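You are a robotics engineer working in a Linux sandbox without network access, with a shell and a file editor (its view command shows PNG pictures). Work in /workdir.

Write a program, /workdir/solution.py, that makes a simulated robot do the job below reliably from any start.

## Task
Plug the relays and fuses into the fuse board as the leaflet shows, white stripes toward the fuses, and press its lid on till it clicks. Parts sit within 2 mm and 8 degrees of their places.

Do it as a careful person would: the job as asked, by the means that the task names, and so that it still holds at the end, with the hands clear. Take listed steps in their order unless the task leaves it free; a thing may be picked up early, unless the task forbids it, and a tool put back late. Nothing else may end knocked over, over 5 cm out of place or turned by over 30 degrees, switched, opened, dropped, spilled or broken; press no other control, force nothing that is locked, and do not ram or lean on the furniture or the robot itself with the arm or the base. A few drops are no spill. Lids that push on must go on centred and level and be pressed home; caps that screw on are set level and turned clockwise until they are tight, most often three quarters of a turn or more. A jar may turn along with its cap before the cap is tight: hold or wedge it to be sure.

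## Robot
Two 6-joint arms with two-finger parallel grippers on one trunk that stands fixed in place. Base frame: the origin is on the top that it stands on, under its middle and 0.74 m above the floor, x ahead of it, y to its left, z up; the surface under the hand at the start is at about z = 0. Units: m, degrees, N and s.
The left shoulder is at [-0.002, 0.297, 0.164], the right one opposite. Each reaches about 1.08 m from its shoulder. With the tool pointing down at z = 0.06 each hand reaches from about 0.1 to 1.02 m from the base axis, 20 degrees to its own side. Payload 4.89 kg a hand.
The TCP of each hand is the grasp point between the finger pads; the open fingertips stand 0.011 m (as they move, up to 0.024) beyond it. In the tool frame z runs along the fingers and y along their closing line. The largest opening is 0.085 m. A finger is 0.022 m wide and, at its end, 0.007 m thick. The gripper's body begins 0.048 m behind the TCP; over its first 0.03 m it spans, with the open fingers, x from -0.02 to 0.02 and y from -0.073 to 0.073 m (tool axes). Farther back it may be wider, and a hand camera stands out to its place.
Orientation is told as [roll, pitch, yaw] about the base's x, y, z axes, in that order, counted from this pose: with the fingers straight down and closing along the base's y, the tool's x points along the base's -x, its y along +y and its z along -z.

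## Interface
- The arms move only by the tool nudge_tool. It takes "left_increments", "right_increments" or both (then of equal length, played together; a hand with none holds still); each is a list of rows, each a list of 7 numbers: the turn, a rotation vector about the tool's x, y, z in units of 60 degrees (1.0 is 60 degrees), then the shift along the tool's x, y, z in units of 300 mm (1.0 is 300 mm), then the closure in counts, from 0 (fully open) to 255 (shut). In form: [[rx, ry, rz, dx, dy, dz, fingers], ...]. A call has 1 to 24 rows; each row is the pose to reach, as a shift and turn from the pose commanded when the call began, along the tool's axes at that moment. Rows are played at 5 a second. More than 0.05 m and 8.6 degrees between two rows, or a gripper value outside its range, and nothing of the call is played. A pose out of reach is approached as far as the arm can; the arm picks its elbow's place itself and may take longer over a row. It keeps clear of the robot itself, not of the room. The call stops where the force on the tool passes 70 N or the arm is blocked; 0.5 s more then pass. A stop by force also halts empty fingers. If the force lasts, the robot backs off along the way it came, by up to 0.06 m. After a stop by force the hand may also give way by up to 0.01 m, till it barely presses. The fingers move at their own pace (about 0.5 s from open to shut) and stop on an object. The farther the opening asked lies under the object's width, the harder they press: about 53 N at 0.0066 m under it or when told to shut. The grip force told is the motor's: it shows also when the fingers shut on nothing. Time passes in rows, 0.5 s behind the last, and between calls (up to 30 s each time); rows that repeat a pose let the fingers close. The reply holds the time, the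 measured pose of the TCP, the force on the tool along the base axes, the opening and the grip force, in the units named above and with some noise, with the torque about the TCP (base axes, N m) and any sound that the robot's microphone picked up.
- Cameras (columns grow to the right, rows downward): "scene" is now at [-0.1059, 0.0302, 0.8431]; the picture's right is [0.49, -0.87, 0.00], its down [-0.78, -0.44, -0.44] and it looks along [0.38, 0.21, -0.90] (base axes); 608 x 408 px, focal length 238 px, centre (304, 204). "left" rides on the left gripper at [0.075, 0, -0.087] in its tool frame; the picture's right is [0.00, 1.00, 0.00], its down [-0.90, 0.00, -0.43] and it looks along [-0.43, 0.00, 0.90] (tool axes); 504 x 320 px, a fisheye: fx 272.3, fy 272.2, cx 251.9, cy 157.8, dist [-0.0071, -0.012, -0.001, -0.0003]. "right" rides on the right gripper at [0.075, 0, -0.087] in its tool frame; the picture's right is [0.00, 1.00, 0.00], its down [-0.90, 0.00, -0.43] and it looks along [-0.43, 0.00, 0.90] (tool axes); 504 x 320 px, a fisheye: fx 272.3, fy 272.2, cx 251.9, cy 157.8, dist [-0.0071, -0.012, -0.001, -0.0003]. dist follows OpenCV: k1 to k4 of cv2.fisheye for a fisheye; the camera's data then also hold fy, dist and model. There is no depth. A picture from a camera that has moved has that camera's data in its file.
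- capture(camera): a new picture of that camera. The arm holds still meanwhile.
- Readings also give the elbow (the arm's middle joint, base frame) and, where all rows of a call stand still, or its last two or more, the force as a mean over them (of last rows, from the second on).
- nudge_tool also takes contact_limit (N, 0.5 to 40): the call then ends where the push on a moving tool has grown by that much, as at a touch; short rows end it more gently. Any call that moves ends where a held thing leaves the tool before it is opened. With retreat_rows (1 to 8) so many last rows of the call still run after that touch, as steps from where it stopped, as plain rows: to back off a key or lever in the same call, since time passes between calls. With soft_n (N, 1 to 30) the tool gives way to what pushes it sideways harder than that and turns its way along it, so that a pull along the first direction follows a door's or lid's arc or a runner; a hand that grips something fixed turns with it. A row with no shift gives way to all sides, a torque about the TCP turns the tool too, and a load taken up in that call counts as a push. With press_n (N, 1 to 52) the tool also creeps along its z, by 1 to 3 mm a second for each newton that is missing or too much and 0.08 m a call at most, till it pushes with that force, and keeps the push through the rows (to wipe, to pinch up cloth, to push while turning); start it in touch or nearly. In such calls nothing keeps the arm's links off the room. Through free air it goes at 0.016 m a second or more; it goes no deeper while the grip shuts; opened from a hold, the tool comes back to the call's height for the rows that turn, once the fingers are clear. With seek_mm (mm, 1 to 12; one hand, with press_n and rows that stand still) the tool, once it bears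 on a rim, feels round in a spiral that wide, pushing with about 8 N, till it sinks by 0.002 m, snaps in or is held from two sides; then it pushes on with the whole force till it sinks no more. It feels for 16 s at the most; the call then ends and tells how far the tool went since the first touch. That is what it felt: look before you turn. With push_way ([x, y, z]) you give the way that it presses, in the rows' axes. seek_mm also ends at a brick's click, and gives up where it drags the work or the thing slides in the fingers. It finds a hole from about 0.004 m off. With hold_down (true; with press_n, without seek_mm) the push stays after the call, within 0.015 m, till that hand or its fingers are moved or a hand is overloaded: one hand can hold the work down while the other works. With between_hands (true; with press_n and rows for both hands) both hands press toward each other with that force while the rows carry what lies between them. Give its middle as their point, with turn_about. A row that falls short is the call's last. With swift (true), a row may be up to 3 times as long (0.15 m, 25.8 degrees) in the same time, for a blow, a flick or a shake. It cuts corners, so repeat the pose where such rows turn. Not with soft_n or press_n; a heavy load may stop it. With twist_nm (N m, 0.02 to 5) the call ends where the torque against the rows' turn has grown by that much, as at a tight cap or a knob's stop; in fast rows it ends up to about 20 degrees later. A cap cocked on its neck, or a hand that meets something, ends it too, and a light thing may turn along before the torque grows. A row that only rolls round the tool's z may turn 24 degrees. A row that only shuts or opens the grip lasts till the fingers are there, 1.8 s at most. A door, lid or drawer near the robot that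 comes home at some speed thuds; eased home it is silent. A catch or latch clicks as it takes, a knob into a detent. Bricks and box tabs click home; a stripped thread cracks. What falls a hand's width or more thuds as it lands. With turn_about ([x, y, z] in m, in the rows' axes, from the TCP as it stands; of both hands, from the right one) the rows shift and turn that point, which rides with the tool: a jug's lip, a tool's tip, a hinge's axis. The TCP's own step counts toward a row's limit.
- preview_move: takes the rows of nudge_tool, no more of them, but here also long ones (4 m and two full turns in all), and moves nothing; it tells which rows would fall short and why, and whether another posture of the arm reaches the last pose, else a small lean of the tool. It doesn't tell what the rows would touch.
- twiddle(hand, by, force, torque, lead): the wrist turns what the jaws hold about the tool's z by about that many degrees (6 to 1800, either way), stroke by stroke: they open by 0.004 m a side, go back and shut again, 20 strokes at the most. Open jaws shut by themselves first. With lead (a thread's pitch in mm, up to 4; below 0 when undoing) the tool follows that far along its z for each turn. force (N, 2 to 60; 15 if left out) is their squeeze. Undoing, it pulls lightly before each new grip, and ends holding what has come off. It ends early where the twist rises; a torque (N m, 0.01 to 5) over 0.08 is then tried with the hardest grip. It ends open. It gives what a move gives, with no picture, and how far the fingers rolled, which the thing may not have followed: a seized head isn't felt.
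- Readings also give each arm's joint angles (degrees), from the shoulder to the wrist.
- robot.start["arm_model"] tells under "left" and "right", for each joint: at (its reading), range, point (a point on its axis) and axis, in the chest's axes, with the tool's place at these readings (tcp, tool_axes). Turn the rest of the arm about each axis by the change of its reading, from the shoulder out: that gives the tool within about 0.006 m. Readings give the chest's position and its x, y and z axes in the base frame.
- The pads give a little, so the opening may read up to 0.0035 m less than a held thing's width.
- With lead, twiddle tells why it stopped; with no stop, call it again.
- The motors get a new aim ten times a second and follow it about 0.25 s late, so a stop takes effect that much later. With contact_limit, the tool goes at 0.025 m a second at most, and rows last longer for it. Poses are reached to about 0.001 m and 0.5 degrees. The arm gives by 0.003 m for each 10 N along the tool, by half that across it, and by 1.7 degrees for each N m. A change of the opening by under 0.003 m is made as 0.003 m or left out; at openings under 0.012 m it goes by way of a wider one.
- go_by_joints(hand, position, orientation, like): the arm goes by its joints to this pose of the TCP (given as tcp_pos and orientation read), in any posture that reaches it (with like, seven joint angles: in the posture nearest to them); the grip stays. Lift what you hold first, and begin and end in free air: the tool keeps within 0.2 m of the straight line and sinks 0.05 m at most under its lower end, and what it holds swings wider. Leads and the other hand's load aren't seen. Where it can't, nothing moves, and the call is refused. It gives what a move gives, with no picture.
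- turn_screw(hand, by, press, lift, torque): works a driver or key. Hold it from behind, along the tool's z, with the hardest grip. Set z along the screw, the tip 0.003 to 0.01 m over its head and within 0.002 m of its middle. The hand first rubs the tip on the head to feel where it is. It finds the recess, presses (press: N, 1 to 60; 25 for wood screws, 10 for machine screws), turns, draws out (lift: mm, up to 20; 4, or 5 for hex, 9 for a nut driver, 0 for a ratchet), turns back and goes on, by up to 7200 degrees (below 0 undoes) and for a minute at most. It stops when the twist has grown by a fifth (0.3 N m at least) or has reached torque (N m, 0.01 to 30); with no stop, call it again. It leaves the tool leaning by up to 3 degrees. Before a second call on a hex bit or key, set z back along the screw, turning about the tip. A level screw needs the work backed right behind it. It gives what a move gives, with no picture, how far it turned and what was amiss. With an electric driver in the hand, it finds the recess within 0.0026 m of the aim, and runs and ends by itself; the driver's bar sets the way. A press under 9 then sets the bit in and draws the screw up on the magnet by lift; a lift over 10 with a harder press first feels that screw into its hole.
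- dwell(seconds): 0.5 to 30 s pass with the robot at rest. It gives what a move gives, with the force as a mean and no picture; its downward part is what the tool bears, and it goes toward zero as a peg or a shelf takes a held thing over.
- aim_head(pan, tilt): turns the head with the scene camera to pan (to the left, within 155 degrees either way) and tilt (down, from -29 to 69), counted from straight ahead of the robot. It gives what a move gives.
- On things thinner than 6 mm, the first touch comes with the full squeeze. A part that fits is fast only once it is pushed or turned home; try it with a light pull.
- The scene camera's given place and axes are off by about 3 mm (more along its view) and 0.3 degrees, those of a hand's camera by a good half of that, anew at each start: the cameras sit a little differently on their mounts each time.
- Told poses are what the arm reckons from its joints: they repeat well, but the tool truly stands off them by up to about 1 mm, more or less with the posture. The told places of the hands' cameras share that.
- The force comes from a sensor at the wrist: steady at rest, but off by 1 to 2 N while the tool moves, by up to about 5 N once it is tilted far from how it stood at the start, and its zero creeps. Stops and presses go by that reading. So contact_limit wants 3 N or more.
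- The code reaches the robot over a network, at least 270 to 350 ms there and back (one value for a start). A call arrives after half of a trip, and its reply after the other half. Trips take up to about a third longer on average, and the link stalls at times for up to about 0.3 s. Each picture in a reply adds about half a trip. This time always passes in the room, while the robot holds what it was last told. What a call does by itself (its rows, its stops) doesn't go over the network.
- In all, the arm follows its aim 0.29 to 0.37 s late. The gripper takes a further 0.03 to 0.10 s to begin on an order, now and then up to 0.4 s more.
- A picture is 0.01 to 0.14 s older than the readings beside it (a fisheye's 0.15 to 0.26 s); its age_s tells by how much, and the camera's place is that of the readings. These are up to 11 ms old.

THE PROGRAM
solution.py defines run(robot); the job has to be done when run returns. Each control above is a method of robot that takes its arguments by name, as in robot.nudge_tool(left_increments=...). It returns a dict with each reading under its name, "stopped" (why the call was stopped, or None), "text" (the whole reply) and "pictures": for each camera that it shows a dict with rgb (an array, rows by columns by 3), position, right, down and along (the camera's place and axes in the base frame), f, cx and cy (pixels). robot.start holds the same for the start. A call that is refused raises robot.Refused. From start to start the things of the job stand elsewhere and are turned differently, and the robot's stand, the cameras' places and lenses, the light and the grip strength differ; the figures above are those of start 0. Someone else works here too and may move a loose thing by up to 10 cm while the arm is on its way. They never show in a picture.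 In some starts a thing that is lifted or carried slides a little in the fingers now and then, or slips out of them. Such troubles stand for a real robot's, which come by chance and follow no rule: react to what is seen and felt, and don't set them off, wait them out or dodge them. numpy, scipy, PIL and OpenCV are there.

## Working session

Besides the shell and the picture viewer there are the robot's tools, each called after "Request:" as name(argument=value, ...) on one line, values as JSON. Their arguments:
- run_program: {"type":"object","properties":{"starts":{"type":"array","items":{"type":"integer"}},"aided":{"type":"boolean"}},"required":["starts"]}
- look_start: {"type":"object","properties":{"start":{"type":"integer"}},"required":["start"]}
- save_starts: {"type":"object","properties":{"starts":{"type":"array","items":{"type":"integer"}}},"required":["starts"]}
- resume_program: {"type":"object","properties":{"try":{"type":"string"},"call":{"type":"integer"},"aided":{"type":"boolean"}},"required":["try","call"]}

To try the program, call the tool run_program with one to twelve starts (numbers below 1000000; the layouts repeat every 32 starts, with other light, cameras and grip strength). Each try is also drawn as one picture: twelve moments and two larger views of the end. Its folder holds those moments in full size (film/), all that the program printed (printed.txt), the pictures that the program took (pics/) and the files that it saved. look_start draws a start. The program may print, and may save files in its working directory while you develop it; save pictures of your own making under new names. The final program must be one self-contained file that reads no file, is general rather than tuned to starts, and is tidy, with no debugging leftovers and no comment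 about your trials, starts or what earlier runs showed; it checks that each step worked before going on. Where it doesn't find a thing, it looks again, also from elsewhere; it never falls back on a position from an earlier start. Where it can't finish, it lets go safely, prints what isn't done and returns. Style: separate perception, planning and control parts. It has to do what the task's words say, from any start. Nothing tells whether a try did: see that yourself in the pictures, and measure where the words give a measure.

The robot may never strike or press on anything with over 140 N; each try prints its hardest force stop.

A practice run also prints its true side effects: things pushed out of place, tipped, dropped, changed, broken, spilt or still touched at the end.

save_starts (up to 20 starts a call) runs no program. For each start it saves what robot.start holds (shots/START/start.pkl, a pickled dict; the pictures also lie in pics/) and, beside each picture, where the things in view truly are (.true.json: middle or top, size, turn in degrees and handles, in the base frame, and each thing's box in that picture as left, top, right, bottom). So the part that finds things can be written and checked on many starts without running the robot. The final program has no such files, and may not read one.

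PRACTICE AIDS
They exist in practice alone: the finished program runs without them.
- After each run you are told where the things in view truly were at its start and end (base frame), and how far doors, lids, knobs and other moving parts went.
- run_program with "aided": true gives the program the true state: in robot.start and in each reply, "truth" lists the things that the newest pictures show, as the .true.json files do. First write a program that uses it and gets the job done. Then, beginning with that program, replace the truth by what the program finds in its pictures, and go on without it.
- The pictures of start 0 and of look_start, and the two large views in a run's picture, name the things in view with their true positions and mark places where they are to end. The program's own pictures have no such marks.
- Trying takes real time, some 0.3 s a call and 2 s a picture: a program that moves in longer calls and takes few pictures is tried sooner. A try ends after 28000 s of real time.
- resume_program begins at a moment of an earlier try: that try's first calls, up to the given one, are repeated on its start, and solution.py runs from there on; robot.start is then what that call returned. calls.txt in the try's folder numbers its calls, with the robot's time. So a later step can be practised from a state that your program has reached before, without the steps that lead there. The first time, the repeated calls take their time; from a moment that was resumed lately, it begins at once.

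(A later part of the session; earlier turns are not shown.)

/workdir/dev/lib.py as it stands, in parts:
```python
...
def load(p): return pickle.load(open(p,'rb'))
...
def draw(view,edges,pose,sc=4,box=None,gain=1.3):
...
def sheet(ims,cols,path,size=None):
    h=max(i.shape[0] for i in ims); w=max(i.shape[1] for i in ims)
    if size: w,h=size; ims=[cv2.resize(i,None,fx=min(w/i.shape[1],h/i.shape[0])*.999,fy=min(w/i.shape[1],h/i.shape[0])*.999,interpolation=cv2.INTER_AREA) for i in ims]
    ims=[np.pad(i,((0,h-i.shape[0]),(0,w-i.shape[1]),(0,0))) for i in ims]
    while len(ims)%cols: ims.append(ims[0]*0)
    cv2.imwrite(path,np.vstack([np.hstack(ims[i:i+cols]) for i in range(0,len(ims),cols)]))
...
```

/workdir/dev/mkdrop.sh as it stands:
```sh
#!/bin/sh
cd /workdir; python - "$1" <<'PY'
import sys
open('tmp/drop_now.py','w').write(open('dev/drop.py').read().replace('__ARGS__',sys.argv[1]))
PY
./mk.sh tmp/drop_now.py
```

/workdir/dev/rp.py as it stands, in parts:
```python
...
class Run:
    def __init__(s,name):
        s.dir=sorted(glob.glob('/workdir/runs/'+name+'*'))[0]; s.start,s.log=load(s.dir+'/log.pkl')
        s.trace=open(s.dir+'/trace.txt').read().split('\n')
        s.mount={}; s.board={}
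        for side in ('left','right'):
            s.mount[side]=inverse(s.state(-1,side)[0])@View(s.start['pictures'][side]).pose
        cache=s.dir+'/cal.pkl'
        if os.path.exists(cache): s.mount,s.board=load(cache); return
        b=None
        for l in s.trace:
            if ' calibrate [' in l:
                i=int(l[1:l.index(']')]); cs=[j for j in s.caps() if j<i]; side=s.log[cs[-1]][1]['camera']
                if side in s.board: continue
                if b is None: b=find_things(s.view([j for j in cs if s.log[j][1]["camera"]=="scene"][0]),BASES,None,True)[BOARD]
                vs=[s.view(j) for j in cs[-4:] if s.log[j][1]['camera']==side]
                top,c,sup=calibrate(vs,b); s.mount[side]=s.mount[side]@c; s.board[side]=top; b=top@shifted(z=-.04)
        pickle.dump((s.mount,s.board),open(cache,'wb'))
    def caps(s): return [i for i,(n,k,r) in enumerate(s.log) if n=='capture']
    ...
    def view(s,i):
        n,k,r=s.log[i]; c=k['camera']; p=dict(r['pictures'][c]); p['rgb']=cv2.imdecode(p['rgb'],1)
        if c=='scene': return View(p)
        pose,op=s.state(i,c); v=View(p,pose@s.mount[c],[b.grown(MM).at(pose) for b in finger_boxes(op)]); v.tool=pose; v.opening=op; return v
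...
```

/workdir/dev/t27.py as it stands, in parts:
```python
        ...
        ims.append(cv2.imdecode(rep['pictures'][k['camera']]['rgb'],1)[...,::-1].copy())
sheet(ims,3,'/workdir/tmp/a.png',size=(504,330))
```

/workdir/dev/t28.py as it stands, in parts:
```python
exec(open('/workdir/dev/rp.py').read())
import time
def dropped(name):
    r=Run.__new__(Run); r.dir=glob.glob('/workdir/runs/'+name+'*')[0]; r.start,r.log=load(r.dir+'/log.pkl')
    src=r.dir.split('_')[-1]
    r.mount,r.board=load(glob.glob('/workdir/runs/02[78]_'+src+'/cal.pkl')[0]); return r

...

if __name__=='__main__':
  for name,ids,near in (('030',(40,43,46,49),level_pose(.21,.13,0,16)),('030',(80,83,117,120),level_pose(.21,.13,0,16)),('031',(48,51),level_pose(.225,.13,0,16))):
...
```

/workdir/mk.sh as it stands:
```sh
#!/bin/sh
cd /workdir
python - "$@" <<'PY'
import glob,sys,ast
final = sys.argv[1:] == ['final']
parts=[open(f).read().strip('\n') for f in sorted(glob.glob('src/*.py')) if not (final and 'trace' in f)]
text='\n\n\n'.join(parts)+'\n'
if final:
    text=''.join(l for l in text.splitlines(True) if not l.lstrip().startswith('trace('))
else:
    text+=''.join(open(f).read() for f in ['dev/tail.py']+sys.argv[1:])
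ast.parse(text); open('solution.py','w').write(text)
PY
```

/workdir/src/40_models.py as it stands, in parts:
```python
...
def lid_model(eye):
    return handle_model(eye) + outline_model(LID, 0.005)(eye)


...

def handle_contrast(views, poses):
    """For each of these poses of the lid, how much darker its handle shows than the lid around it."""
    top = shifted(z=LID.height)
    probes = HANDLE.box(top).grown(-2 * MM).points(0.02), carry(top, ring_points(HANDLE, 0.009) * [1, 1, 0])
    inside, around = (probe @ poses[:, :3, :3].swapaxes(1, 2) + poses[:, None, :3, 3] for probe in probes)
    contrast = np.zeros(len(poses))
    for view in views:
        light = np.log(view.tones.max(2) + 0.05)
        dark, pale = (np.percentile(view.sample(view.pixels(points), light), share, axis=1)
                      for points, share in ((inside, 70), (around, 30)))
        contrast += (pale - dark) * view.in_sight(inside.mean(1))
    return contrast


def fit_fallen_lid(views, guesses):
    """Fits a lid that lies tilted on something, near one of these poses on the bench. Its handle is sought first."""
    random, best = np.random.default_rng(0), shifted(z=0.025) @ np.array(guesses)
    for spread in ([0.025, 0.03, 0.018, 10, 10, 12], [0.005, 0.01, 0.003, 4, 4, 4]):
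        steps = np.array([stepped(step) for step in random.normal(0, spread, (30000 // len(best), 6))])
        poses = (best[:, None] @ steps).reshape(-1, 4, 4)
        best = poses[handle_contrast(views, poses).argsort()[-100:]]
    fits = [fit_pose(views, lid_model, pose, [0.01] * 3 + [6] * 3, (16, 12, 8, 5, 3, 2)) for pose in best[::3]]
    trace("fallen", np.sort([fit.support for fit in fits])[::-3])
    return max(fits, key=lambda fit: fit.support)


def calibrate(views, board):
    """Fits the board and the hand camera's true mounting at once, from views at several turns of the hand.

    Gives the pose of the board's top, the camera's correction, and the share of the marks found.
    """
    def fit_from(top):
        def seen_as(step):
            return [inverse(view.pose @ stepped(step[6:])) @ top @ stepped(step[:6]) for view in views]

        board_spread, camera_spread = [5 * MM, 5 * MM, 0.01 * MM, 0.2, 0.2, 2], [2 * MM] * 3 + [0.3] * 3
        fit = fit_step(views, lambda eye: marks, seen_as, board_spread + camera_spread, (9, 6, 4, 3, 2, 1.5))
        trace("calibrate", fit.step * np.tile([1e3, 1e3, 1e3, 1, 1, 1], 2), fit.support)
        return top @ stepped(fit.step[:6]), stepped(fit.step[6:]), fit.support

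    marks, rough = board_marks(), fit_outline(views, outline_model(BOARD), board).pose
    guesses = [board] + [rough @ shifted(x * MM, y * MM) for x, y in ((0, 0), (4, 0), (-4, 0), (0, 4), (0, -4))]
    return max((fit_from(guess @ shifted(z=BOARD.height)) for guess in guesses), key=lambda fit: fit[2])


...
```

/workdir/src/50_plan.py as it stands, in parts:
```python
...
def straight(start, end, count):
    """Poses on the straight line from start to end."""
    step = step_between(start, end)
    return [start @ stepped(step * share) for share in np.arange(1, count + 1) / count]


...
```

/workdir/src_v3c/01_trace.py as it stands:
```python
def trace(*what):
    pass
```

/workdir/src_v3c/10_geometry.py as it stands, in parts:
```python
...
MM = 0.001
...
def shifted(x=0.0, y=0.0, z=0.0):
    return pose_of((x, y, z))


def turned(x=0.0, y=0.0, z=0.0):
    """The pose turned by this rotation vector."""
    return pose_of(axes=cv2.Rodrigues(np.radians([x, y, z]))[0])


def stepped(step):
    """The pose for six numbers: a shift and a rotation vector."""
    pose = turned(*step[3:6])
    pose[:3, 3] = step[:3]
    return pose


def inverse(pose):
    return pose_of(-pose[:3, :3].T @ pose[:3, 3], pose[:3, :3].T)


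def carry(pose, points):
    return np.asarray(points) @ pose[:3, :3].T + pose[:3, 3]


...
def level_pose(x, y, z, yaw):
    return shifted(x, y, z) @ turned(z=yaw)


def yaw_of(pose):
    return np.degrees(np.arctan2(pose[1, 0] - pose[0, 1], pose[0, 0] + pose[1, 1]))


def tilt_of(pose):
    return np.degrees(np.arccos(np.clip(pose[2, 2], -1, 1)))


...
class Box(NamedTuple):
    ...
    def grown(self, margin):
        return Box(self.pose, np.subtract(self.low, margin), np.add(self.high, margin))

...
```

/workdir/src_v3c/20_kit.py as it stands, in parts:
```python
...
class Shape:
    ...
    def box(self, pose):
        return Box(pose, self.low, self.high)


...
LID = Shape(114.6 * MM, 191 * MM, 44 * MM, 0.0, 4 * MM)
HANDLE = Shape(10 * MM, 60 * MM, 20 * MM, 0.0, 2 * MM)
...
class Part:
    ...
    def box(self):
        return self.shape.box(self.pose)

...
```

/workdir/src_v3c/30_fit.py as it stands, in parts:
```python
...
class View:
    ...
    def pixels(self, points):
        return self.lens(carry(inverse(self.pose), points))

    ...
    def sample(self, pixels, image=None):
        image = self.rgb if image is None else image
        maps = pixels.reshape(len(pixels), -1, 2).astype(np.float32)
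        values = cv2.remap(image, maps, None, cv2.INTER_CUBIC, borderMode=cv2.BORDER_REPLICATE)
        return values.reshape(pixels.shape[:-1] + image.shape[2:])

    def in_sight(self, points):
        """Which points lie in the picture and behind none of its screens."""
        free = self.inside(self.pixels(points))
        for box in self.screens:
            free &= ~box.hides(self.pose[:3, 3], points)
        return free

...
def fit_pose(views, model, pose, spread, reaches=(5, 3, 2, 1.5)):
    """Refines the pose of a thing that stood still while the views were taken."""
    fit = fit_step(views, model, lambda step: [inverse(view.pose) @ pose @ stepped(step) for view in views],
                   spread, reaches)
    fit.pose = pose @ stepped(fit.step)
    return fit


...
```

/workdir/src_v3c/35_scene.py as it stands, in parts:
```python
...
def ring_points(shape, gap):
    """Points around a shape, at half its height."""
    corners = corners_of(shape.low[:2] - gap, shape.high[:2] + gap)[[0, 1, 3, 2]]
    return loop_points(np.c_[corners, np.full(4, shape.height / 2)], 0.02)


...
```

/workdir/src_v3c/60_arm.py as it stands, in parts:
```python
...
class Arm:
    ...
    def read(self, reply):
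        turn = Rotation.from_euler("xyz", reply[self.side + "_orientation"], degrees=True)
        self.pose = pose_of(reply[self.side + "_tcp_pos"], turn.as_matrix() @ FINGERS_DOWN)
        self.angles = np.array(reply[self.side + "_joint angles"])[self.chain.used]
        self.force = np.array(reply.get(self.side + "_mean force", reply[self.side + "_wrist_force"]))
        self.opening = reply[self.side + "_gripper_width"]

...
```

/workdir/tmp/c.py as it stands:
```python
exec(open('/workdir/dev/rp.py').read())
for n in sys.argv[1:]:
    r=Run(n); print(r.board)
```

```bash
cd /workdir && grep -v "sweep\|box\|settle" runs/032_start108/trace.txt | cut -c1-170
```

```text
[0] step survey
[3] step the lid
[10] locate [269.76 274.54] 32.235 0.877
[11] hold lid 0.0000 90.000
[14] measure lid [ 0.43 -0.07  0.   -0.   -0.    0.1 ] 1.000 0.805
[21] INJECT drop 0.620 0.571 [0.2  0.08 0.17]
[21] TROUBLE injected drop
[53] measure lid [ 1.99  1.04  5.   -0.    0.   -0.1 ] 0.192 0.163
[59] locate [269.53 272.87] 34.874 0.0376
[71] fallen [0.79 0.48 0.4  0.37 0.33 0.32 0.31 0.3  0.26 0.24 0.23 0.19]
[71] fallen lid [0.22 0.14 0.06] 9.747 25.647 0.785
[72] hold lid 0.0000 90.000
[75] measure lid [ 0.59 -0.2   0.4  -0.   -0.    0.26] 0.904 0.800
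[82] INJECT drop 0.850 0.818 [ 0.18 -0.    0.16]
[82] TROUBLE injected drop
[113] measure lid [ 1.37  0.97  0.   -0.    0.   -0.28] 0.185 0.172
[119] locate [209.59 133.24] 10.393 0.112
[131] fallen [0.8  0.8  0.8  0.8  0.8  0.8  0.8  0.8  0.73 0.42 0.38 0.31]
[131] fallen lid [0.2  0.09 0.07] -4.306 20.767 0.801
[132] hold lid 0.0000 90.000
[135] measure lid [ 0.42 -0.35 -0.33  0.    0.    0.06] 0.735 0.743
[141] INJECT drop 1.000 1.001 [0.18 0.   0.15]
[141] TROUBLE injected drop
[172] measure lid [ 1.42  1.05  8.   -0.    0.   -0.22] 0.134 0.143
[178] locate [195.43  79.64] -4.840 0.145
[190] fallen [0.38 0.38 0.36 0.35 0.31 0.29 0.27 0.25 0.25 0.25 0.23 0.18]
[190] fallen lid [0.25 0.02 0.05] 12.964 3.761 0.384
[190] TROUBLE it is nowhere to be seen
[216] measure lid [ 1.43  1.5   8.   -0.    0.    0.08] 0.149 0.142
[222] locate [198.65  78.03] -4.995 0.121
[234] fallen [0.37 0.35 0.34 0.33 0.32 0.29 0.27 0.25 0.24 0.23 0.22 0.21]
[234] fallen lid [0.25 0.02 0.05] 12.924 3.827 0.371
[234] TROUBLE it is nowhere to be seen
[234] step parking
real 2310 s
```

```bash
cd /workdir && cat > dev/t29.py <<'EOF'
exec(open('/workdir/dev/rp.py').read())
def dropped(name):
    r=Run.__new__(Run); r.dir=glob.glob('/workdir/runs/'+name+'*')[0]; r.start,r.log=load(r.dir+'/log.pkl')
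    r.trace=open(r.dir+'/trace.txt').read().split('\n')
    r.mount,r.board=load(glob.glob('/workdir/runs/02[78]_'+r.dir.split('_')[-1]+'/cal.pkl')[0]); return r
def cases(name):
    r=dropped(name); last=None
    for l in r.trace:
        if ' locate ' in l:
            w=l.replace('[',' ').replace(']',' ').split(); last=level_pose(float(w[2])/1e3,float(w[3])/1e3,0,float(w[4]))
        if ' fallen lid' in l:
            i=int(l[1:l.index(']')]); ids=[c for c in r.caps() if c<i][-4:]
            t=[t for t in r.log[ids[-1]][2]['truth'] if 'lid' in t['name']][0]
            yield i,[r.view(c) for c in ids],[last,*straight(last,r.board['right']@shifted(z=-.04),6)],t
if __name__=='__main__':
    ims=[]
    for i,vs,way,t in cases('032'):
        print(i,t['centre'],t['yaw'],t['tilt'])
        if i==190:
            fit=fit_fallen_lid(vs,way)
            for v in vs: ims.append(draw(v,lid_model(carry(inverse(fit.pose),v.pose[:3,3])),fit.pose,2,(60,0,440,280),1.6))
    sheet(ims,2,'/workdir/tmp/a.png')
EOF
python dev/t29.py
```

```text
71 [0.224, 0.142, 0.062] -79.0 26
131 [0.2, 0.089, 0.067] -93.0 21
190 [0.237, 0.014, 0.061] -76.0 33
234 [0.237, 0.014, 0.061] -76.0 33
```

View /workdir/tmp/a.png

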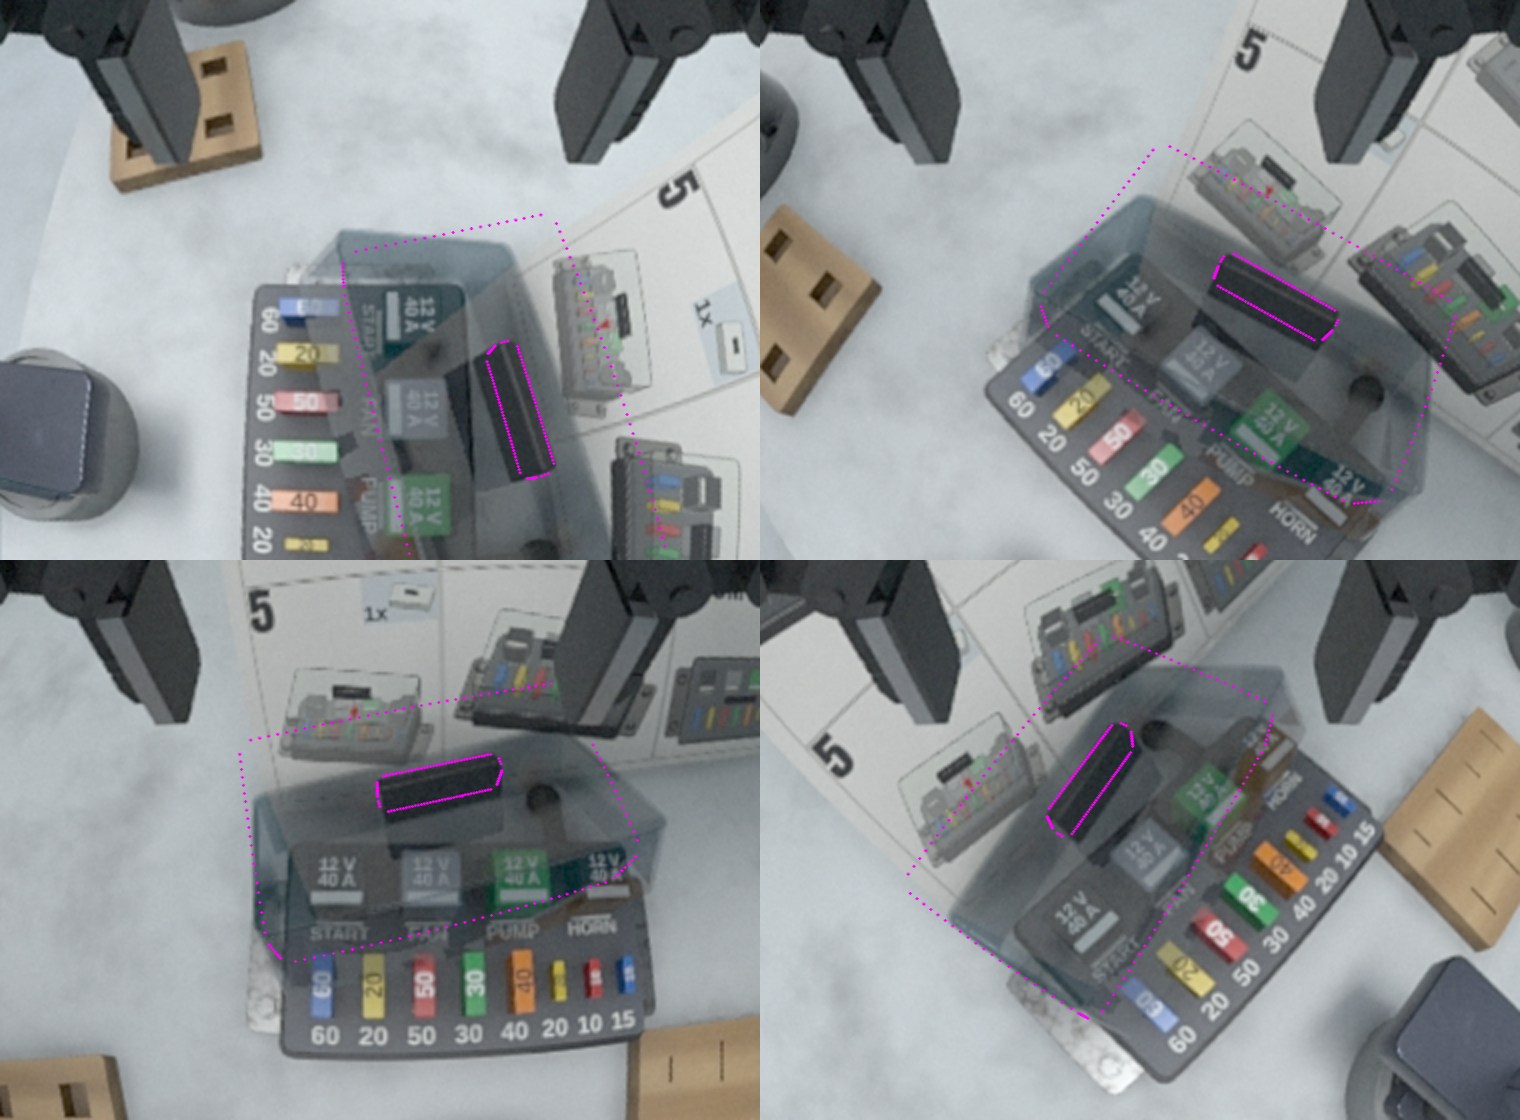

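```bash
cd /workdir && python - <<'EOF'
def sub(path, old, new):
    s=open('src/'+path).read()
    assert s.count(old)==1, (path, old, s.count(old))
    open('src/'+path,'w').write(s.replace(old,new))
s=open('src/40_models.py').read()
old=s[s.index('def handle_contrast'):s.index('def calibrate')]
sub('40_models.py',old,'''def handle_contrast(views, poses):
    """For each of these poses of the lid's handle, how much darker it shows there than the lid around it."""
    probes = HANDLE.box(np.eye(4)).grown(-2 * MM).points(0.02), ring_points(HANDLE, 0.009) * [1, 1, 0]
    inside, around = (probe @ poses[:, :3, :3].swapaxes(1, 2) + poses[:, None, :3, 3] for probe in probes)
    contrast = np.zeros(len(poses))
    for view in views:
        light = np.log(view.tones.max(2) + 0.05)
        dark, pale = (np.percentile(view.sample(view.pixels(points), light), share, axis=1)
                      for points, share in ((inside, 70), (around, 30)))
        contrast += (pale - dark) * view.in_sight(inside.mean(1))
    return contrast


def fit_fallen_lid(views, guesses):
    """Fits a lid that lies tilted on something, near one of these poses on the bench.

    Its handle is sought first, and the outline is then fitted from several rolls about the handle.
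    """
    random, best = np.random.default_rng(0), shifted(z=LID.height + 0.025) @ np.array(guesses)
    for spread in ([0.03, 0.03, 0.018, 10, 10, 12], [0.005, 0.01, 0.003, 5, 5, 4]):
        steps = np.array([stepped(step) for step in random.normal(0, spread, (30000 // len(best), 6))])
        poses = (best[:, None] @ steps).reshape(-1, 4, 4)
        best = poses[handle_contrast(views, poses).argsort()[-100:]]
    starts = [handle @ turned(y=roll) @ shifted(z=-LID.height)
              for handle, roll in zip(best[::-2], itertools.cycle((0, 15, -15, 30, -30)))]
    fits = [fit_pose(views, lid_model, pose, [0.01] * 3 + [6] * 3, (16, 12, 8, 5, 3, 2)) for pose in starts]
    trace("fallen", np.sort([fit.support for fit in fits])[::-3])
    return max(fits, key=lambda fit: fit.support)


''')
EOF
cat > dev/t30.py <<'EOF'
__name__='x'; exec(open('/workdir/dev/t29.py').read())
import time
def trace(*a): print('   ',*[np.round(x[:9],2) if isinstance(x,np.ndarray) else x for x in a])
sets=[c for n in sys.argv[1:] for c in cases(n)]
if len(sys.argv)==2:
  for name,ids in (('030',(40,43,46,49)),('031',(48,51))):
    r=dropped(name); ids=[min(r.caps(),key=lambda c:abs(c-i)) for i in ids]; p=level_pose(.27,.274,0,32)
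    sets.append((name,[r.view(i) for i in ids],[p,*straight(p,level_pose(.18,0,0,0),6)],[t for t in r.log[ids[-1]][2]['truth'] if 'lid' in t['name']][0]))
for i,vs,way,t in sets:
    t0=time.time(); fit=fit_fallen_lid(vs,way)
    print(i,round(fit.support,2),carry(fit.pose,(0,0,.032)),round(yaw_of(fit.pose)-90),round(tilt_of(fit.pose)),'| true',t['centre'],t['yaw'],t['tilt'],round(time.time()-t0))
EOF
python dev/t30.py 032
```

```text
    fallen [0.79 0.79 0.78 0.78 0.37 0.35 0.34 0.33 0.3 ]
71 0.79 [0.224 0.142 0.062] -80 26 | true [0.224, 0.142, 0.062] -79.0 26 33
    fallen [0.8  0.8  0.8  0.8  0.8  0.72 0.53 0.43 0.31]
131 0.8 [0.2   0.09  0.067] -94 21 | true [0.2, 0.089, 0.067] -93.0 21 33
    fallen [0.44 0.36 0.36 0.35 0.33 0.33 0.32 0.31 0.3 ]
190 0.44 [0.238 0.014 0.059] -77 28 | true [0.237, 0.014, 0.061] -76.0 33 32
    fallen [0.41 0.37 0.34 0.33 0.32 0.32 0.31 0.31 0.31]
234 0.41 [0.242 0.015 0.057] -77 20 | true [0.237, 0.014, 0.061] -76.0 33 32
    fallen [0.73 0.73 0.73 0.73 0.73 0.73 0.73 0.73 0.73]
030 0.73 [0.214 0.147 0.057] -74 15 | true [0.214, 0.147, 0.058] -73.0 14 31
    fallen [0.66 0.66 0.61 0.41 0.35 0.33 0.29 0.28 0.27]
031 0.66 [0.199 0.056 0.066] -89 13 | true [0.199, 0.056, 0.066] -89.0 13 16
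```

```bash
cd /workdir && python tmp/c.py 028_start102 >/dev/null; sed -n '286,290p' runs/028_start102/calls.txt; dev/mkdrop.sh "'028_start102',[0.7,1.0],False"
```

```text
286 525.1 s nudge_tool
287 530.6 s nudge_tool
288 531.9 s aim_head
289 532.3 s capture
290 544.1 s nudge_tool
```

Request:
resume_program(try="runs/028_start102", call=287, aided=true)

```text
start 102: the program ran to its end; ended at 955 s after 148 calls; force stops 0; side effects: none; picture: runs/033_start102/film.png
truly, at the start (base frame, m): black relay middle [0.008, 0.147, 0.026], turned -92.0 degrees; grey relay middle [0.07, 0.205, 0.026], turned -92.0 degrees; green relay middle [0.01, 0.207, 0.026], turned -92.0 degrees; black relay middle [0.068, 0.145, 0.026], turned -92.0 degrees; clear lid middle [0.238, 0.193, 0.032], turned -88.0 degrees; fuse board leaflet middle [0.433, -0.073, 0.133], turned -96.0 degrees
truly, at the end (base frame, m): large blue fuse middle [0.157, 0.022, 0.044], turned -90.0 degrees; large yellow fuse middle [0.157, -0.001, 0.045], turned -90.0 degrees; large red fuse middle [0.157, -0.024, 0.045], turned -90.0 degrees; large green fuse middle [0.157, -0.047, 0.045], turned -90.0 degrees; large orange fuse middle [0.157, -0.07, 0.045], turned -90.0 degrees; small yellow fuse middle [0.157, -0.091, 0.043], turned -90.0 degrees; small red fuse middle [0.157, -0.11, 0.043], turned -90.0 degrees; small blue fuse middle [0.157, -0.129, 0.043], turned -90.0 degrees; black relay middle [0.207, -0.116, 0.048], turned -90.0 degrees; grey relay middle [0.207, -0.028, 0.048], turned -90.0 degrees; green relay middle [0.207, -0.072, 0.048], turned -90.0 degrees; black relay middle [0.207, 0.016, 0.048], turned -90.0 degrees; clear lid middle [0.18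, -0.05, 0.064], turned -90.0 degrees
```

```bash
cd /workdir && grep -v "sweep\|box\|settle" runs/033_start102/trace.txt | cut -c1-170
```

```text
[0] step survey
[3] step the lid
[10] locate [237.98 193.41] 2.065 0.731
[11] hold lid 0.0000 90.000
[14] measure lid [-0.1   0.24  0.   -0.   -0.    0.06] 0.839 0.776
[21] INJECT drop 0.700 0.670 [ 0.2  -0.01  0.17]
[21] TROUBLE injected drop
[36] measure lid [ 1.85 -1.16  6.    0.    0.    0.14] 0.150 0.167
[47] locate [200.46  56.43] 8.595 0.209
[59] fallen [0.8  0.79 0.79 0.79 0.79 0.79 0.79 0.79 0.79 0.79 0.79 0.51 0.51 0.25 0.23 0.21 0.2 ]
[59] fallen lid [0.19 0.06 0.06] 4.601 20.445 0.795
[60] hold lid 0.0000 90.000
[63] measure lid [-0.18  0.17  0.   -0.   -0.    0.23] 0.723 0.726
[69] INJECT drop 1.000 1.000 [ 0.18 -0.05  0.15]
[69] TROUBLE injected drop
[100] measure lid [ 1.83 -1.26  8.    0.    0.   -0.61] 0.149 0.168
[110] locate [187.72  56.61] 13.317 0.0692
[122] fallen [0.71 0.45 0.42 0.39 0.36 0.33 0.3  0.29 0.27 0.26 0.25 0.24 0.24 0.23 0.22 0.21 0.18]
[122] fallen lid [ 0.26 -0.04  0.06] 7.167 35.999 0.713
[127] hold lid 24.000 -90.000
[130] measure lid [ 0.37 -1.45  0.45  0.   -0.   -0.44] 0.659 0.616
[136] slide 0.0000 0.619
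[138] push 12 -4.500 [-0.15 -1.6  -1.9 ] False
[139] push 18 -0.500 [-4.83 -4.45 13.94] True
[143] measure lid [-0.36 -0.3  -0.    0.    0.    0.15] 0.669 0.627
[143] step parking
real 1226 s
```

```bash
cd /workdir && ./mk.sh final && awk 'length>120{print FILENAME": "FNR": "length}' solution.py; wc -l solution.py; grep -n -i -E "trace|pickle|open\(|truth|debug|trial|start [0-9]|#.*[a-z]" solution.py | grep -v -- "-----"; python - <<'EOF'
import ast,collections
src=open('/workdir/solution.py').read(); t=ast.parse(src)
defs=[]
for n in ast.walk(t):
    if isinstance(n,(ast.FunctionDef,ast.ClassDef)): defs.append(n.name)
    if isinstance(n,ast.Import): defs+= [a.asname or a.name for a in n.names]
    if isinstance(n,ast.ImportFrom): defs+= [a.name for a in n.names]
for n in t.body:
    if isinstance(n,ast.Assign):
        for x in ast.walk(n.targets[0]):
            if isinstance(x,ast.Name): defs.append(x.id)
used=collections.Counter([n.id for n in ast.walk(t) if isinstance(n,ast.Name) and isinstance(n.ctx,ast.Load)]+[n.attr for n in ast.walk(t) if isinstance(n,ast.Attribute)])
print('unused:',[d for d in defs if not used[d]])
for f in ast.walk(t):
    if isinstance(f,ast.FunctionDef):
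        st={n.id for n in ast.walk(f) if isinstance(n,ast.Name) and isinstance(n.ctx,ast.Store)}|{a.arg for a in f.args.args}
        ld={n.id for n in ast.walk(f) if isinstance(n,ast.Name) and isinstance(n.ctx,ast.Load)}
        if st-ld-{'_','self'}: print(f.name,st-ld)
EOF
sed -n '/^# Control: getting about/,$p' solution.py | sed -n '195,370p'
```

```text
1504 solution.py
30:# Geometry: a pose is a 4 x 4 matrix, lengths are in metres, angles in degrees
139:# The kit: sizes, colours and the leaflet's plan
171:STRIPE = (-9.5 * MM, 0.0, 5.4 * MM, 23.5 * MM)  # on a relay's top: x, y, length, width
269:# Perception: pictures, and fitting the edges of a model to them
478:# Perception: colours, and where the large things stand in a view of the whole bench
612:# Perception: edge models of the things, and measuring them with a hand camera
807:# Planning: the arm's kinematics, clearances, routes and grips
1012:# Control: one arm
1016:GIVE = 0.37 * MM  # of the arm, for each newton along the tool
1153:# Control: getting about, looking, taking and setting down
1342:# The job
1346:LOOK_TURNS = (0, 0, 60, -60, 0)  # one for each attempt at a step
unused: ['yaw_of', 'tilt_of', '__init__', '__add__', '__init__', '__init__', '__init__', '__init__', '__init__']


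class Job:
    def __init__(self, robot):
        self.robot = robot
        self.world = World()
        self.hands = Hands(robot, self.world)
        self.scene_error = np.eye(4)
        self.muddled, self.retries = False, 0

    def overview(self, source):
        """A view of the whole bench: from the head at an aim, or from high up with the camera of one side's hand."""
        if source in self.hands.arms:
            self.hands.use(source)
            return self.hands.look_down()
        self.hands.park()
        self.robot.aim_head(pan=source[0], tilt=source[1])
        view = View(self.robot.capture(camera="scene")["pictures"]["scene"])
        view.pose = inverse(self.scene_error) @ view.pose
        return view

    def survey(self):
        """Finds the large things, from one place after the other. Each further attempt begins elsewhere."""
        sources, found, poses = HEAD_AIMS + tuple(self.hands.arms), {}, self.world.poses
        bases = [shifted(*arm.base) for arm in self.hands.arms.values()]
        for source in sources[self.retries:] + sources[:self.retries]:
            found = find_things(self.overview(source), bases, poses.get(BOARD), source in HEAD_AIMS) | found
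            poses.update(found)
            if all(thing in found for thing in (BOARD, LID, *BLOCKS)) and LEAFLET in poses:
                break
        self.world.loose = []

    def measure_board(self):
        """Finds the board's slots with the working arm's camera, and how far off the scene camera is."""
        arm, poses = self.hands.arm, self.world.poses
        board = self.world.pose_of(BOARD)
        views = self.hands.look_around(carry(board, BOARD.height * UP),
                                       [(-2 * arm.inward, 0.08), (-arm.inward, 0.08), (0, 0.1), (0, 0.05)])
        top, correction, support = calibrate([view.behind(self.world.screens()) for view in views], board)
        if support < 0.75:
            del poses[BOARD]
            raise Trouble("the board's slots don't show where they should")
        arm.board, arm.mount = top, arm.mount @ correction
        error = shifted(*board[:2, 3] - top[:2, 3])
        self.scene_error = error @ self.scene_error
        poses.update({thing: inverse(error) @ pose for thing, pose in poses.items()})
        poses[BOARD] = top @ shifted(z=-BOARD.height)

    def with_either_arm(self, pose, step):
        """Does a step at this pose with the arm that reaches across to it, or else with the other."""
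        sides = ("right", "left") if pose[1, 3] > 0 else ("left", "right")
        for side in sides:
            self.hands.use(side)
            if self.hands.arm.board is None:
                self.measure_board()
            try:
                return step()
            except OutOfReach:
                if side == sides[-1]:
                    raise

    def look_at(self, thing, height, model):
        """Measures a block or the lid with a hand camera, and gives the pictures."""
        pose, turn = self.world.pose_of(thing), LOOK_TURNS[self.retries]
        views = self.with_either_arm(pose, lambda: self.hands.look_around(
            carry(self.world.poses[thing], height * UP), [(turn - 25, 0.12), (turn + 25, 0.1)]))
        fit = fit_outline(views, model, self.world.poses[thing])
        if fit.support < 0.5:
            raise Trouble("it is no longer where it was")
        self.world.poses[thing] = fit.pose
        return views

    def find_in_block(self, socket):
        """A part for this socket, from those that stand in its block."""
        world, block = self.world, next(block for block in BLOCKS if socket in block.sockets)
        if not any(part.suits(socket) for part in world.loose):
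            views = self.look_at(block, block.shape.height, outline_model(block.shape))
            world.loose = [part for part in read_pockets(views, block, world.poses[block]) if part is not None]
        part = next((part for part in world.loose if part.suits(socket)), None)
        if part is None:
            raise Trouble("it is not in its block")
        return part

    def find_fallen_lid(self):
        """Seeks the lid along its way to the board."""
        pose = self.world.pose_of(LID)
        way = [pose, *straight(pose, self.world.pose_of(BOARD), 6)]
        stations = [(-share * self.hands.arm.inward, 0.16) for share in (0, 0.5, 1, 1.5)]
        fit = fit_fallen_lid(self.hands.look_around(carry(way[3], LID.height * UP), stations), way)
        if fit.support < 0.45:
            raise Trouble("it is nowhere to be seen")
        self.world.poses[LID] = fit.pose

    def find_lid(self):
        try:
            self.look_at(LID, LID.height, lid_model)
        except Trouble:
            if not self.retries:
                raise
            self.with_either_arm(self.world.pose_of(LID), self.find_fallen_lid)
        return Part(LID, LID_SOCKET.colour, self.world.poses[LID])

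    def find_in_socket(self, socket):
        """The part that a broken-off attempt has left standing in this socket, or None."""
        def step():
            seat = self.hands.arm.board @ socket.place
            return self.hands.sight(Part(socket.shape, socket.colour, seat), socket.depth)

        pose = self.with_either_arm(self.world.pose_of(BOARD), step) if self.retries else None
        return None if pose is None else Part(socket.shape, socket.colour, pose)

    def fill(self, socket):
        """Finds the socket's part, takes it there and pushes it home."""
        def grip():
            seat = self.hands.arm.board @ socket.place
            if not part.shape.keyed and part.pose[:3, 0] @ seat[:3, 0] < 0:
                part.pose = part.pose @ turned(z=180)
            self.hands.grip(part, seat)

        part = self.find_in_socket(socket) or (self.find_lid() if socket.shape == LID else self.find_in_block(socket))
        self.with_either_arm(part.pose, grip)
        self.world.seat(self.hands.plug(socket))

    def attempt(self, name, step, *arguments):
        """Does a step. After a trouble it frees the hand, looks anew at the bench and tries again."""
        for retries in range(len(LOOK_TURNS)):
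            self.retries = retries
            try:
                if self.muddled:
                    self.hands.clear()
                    self.survey()
                    self.muddled = False
                step(*arguments)
                return True
            except (Trouble, self.robot.Refused) as trouble:
                self.muddled, reason = True, trouble
        print(f"Not done: {name} ({reason}).")
        return False

    def begin(self):
        for arm in self.hands.arms.values():
            arm.stow()

    def run(self):
        if not self.attempt("the job", self.begin):
            return
        filled = []
        for sockets in (RELAY_SOCKETS, FUSE_SOCKETS, [LID_SOCKET]):
            if LID_SOCKET in sockets and not all(filled):
                print("Not done: the lid (parts are missing under it).")
                break
            self.attempt("looking over the bench", self.survey)
            filled += [self.attempt(f"the {socket.name}", self.fill, socket) for socket in sockets]
        self.attempt("parking the arm", self.hands.park)


def run(robot):
    Job(robot).run()
```

```bash
cd /workdir && cat mk.sh && cat src/01_trace.py && grep -n "yaw_of\|tilt_of" -r src dev/*.py solution.py | head -40 && sed -n 1,120p src/10_geometry.py
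```

```text
#!/bin/sh
cd /workdir
python - "$@" <<'PY'
import glob,sys,ast
final = sys.argv[1:] == ['final']
parts=[open(f).read().strip('\n') for f in sorted(glob.glob('src/*.py')) if not (final and 'trace' in f)]
text='\n\n\n'.join(parts)+'\n'
if final:
    text=''.join(l for l in text.splitlines(True) if not l.lstrip().startswith('trace('))
else:
    text+=''.join(open(f).read() for f in ['dev/tail.py']+sys.argv[1:])
ast.parse(text); open('solution.py','w').write(text)
PY


def trace(*what):
    pass

src/10_geometry.py:58:def yaw_of(pose):
src/10_geometry.py:62:def tilt_of(pose):
src/70_job.py:82:        trace("hold", part.colour, tilt_of(hold @ pose_of(axes=FINGERS_DOWN)), yaw_of(hold @ pose_of(axes=FINGERS_DOWN)))
src/70_job.py:266:        trace("locate", fit.pose[:2, 3] * 1e3, yaw_of(fit.pose), fit.support)
src/70_job.py:278:            trace("parts", [(p.colour, round(p.shape.length * 1e3), round(yaw_of(p.pose))) for p in world.loose])
src/70_job.py:290:        trace("fallen lid", carry(fit.pose, 0.032 * UP), yaw_of(fit.pose), tilt_of(fit.pose), fit.support)
dev/rp.py:41:        out.append((i,t['name'],carry(inverse(tool),t['centre'])*1e3,t.get('tilt'),round(tilt_of(tool@pose_of(axes=FINGERS_DOWN)))))
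dev/t10.py:14:            e=(T[k][:2,3]-t['centre'][:2])*1e3; y=(yaw_of(T[k])-t['yaw']-90+45)%90-45
dev/t15.py:6:    f=find_things(v); print(i,f[LID][:2,3],yaw_of(f[LID]))
dev/t16.py:23:            c=np.array(t[0]['centre'][:2]); e=np.linalg.norm(f[key][:2,3]-sh[:2]-c)*1e3; a=(yaw_of(f[key])-t[0]['yaw']-90+45)%90-45
dev/t17.py:16:            print(d[-8:],top[:2,3]*1e3,round(yaw_of(top),2),np.round(S,2),'%.1f s'%(time.time()-t0))
dev/t2.py:4:def err(P,c,yaw,mod): return None if P is None else '(%.0f %.0f %.1f)'%(*((P[:2,3]-np.array(c[:2]))*1e3),(yaw_of(P)-yaw+mod/2)%mod-mod/2)
dev/t28.py:41:    print(name,ids,fit.support,carry(fit.pose,(0,0,.032)),yaw_of(fit.pose)-90,tilt_of(fit.pose),[(t['centre'],t['yaw'],t['tilt']) for t in r.log[ids[-1]][2]['truth'] if 'lid' in t['name']],time.time()-t)
dev/t30.py:11:    print(i,round(fit.support,2),carry(fit.pose,(0,0,.032)),round(yaw_of(fit.pose)-90),round(tilt_of(fit.pose)),'| true',t['centre'],t['yaw'],t['tilt'],round(time.time()-t0))
dev/t5.py:4:    r=Run(name); print(name,[(k,(v[:3,3]*1e3).round(1),round(yaw_of(v),2)) for k,v in r.board.items()])
dev/x2.py:7:        print(source, [(np.round(f[k][:2, 3] * 1e3).astype(int).tolist(), round(yaw_of(f[k]))) if k in f else None for k in (BOARD, LID, *BLOCKS)])
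solution.py:86:def yaw_of(pose):
solution.py:90:def tilt_of(pose):
# ----------------------------------------------------------------------------
# Geometry: a pose is a 4 x 4 matrix, lengths are in metres, angles in degrees
# ----------------------------------------------------------------------------

MM = 0.001
UP = np.array([0.0, 0.0, 1.0])
FINGERS_DOWN = np.diag([-1.0, 1.0, -1.0])


def pose_of(place=(0, 0, 0), axes=None):
    pose = np.eye(4)
    pose[:3, 3] = place
    if axes is not None:
        pose[:3, :3] = axes
    return pose


def shifted(x=0.0, y=0.0, z=0.0):
    return pose_of((x, y, z))


def turned(x=0.0, y=0.0, z=0.0):
    """The pose turned by this rotation vector."""
    return pose_of(axes=cv2.Rodrigues(np.radians([x, y, z]))[0])


def stepped(step):
    """The pose for six numbers: a shift and a rotation vector."""
    pose = turned(*step[3:6])
    pose[:3, 3] = step[:3]
    return pose


def inverse(pose):
    return pose_of(-pose[:3, :3].T @ pose[:3, 3], pose[:3, :3].T)


def carry(pose, points):
    return np.asarray(points) @ pose[:3, :3].T + pose[:3, 3]


def step_between(a, b):
    """The shift and rotation vector from pose a to pose b, in a's axes."""
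    change = inverse(a) @ b
    return np.r_[change[:3, 3], Rotation.from_matrix(change[:3, :3]).as_rotvec(degrees=True)]


def gap_between(a, b):
    """The distance and the angle between two poses."""
    step = step_between(a, b)
    return np.linalg.norm(step[:3]), np.linalg.norm(step[3:])


def level_pose(x, y, z, yaw):
    return shifted(x, y, z) @ turned(z=yaw)


def yaw_of(pose):
    return np.degrees(np.arctan2(pose[1, 0] - pose[0, 1], pose[0, 0] + pose[1, 1]))


def tilt_of(pose):
    return np.degrees(np.arccos(np.clip(pose[2, 2], -1, 1)))


def unit(vectors):
    return vectors / np.maximum(np.linalg.norm(vectors, axis=-1, keepdims=True), 1e-12)


def corners_of(low, high):
    return np.array(list(itertools.product(*zip(low, high))), float)


def grid_of(low, high, pitch):
    """Points that fill the box from low to high."""
    axes = [np.linspace(a, b, math.ceil((b - a) / pitch - 1e-6) + 1) for a, b in zip(low, high)]
    return np.stack(np.meshgrid(*axes), -1).reshape(-1, len(axes))


class Box(NamedTuple):
    pose: np.ndarray
    low: np.ndarray
    high: np.ndarray

    def at(self, pose):
        return self._replace(pose=pose @ self.pose)

    def grown(self, margin):
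        return Box(self.pose, np.subtract(self.low, margin), np.add(self.high, margin))

    def points(self, pitch):
        return carry(self.pose, grid_of(self.low, self.high, pitch))

    def distance(self, points):
        """How far the points lie outside; below zero inside."""
        local = carry(inverse(self.pose), points)
        beyond = np.maximum(self.low - local, local - self.high)
        return np.linalg.norm(np.maximum(beyond, 0), axis=-1) + np.minimum(beyond.max(-1), 0)

    def hides(self, eye, points):
        """Which of the lines from the eye to the points pass through the box."""
        start = carry(inverse(self.pose), eye)
        way = carry(inverse(self.pose), points) - start
        way = np.where(np.abs(way) < 1e-9, 1e-9, way)
        a, b = (self.low - start) / way, (self.high - start) / way
        enter, leave = np.minimum(a, b).max(-1), np.maximum(a, b).min(-1)
        return (enter < leave) & (enter < 1) & (leave > 0)
```

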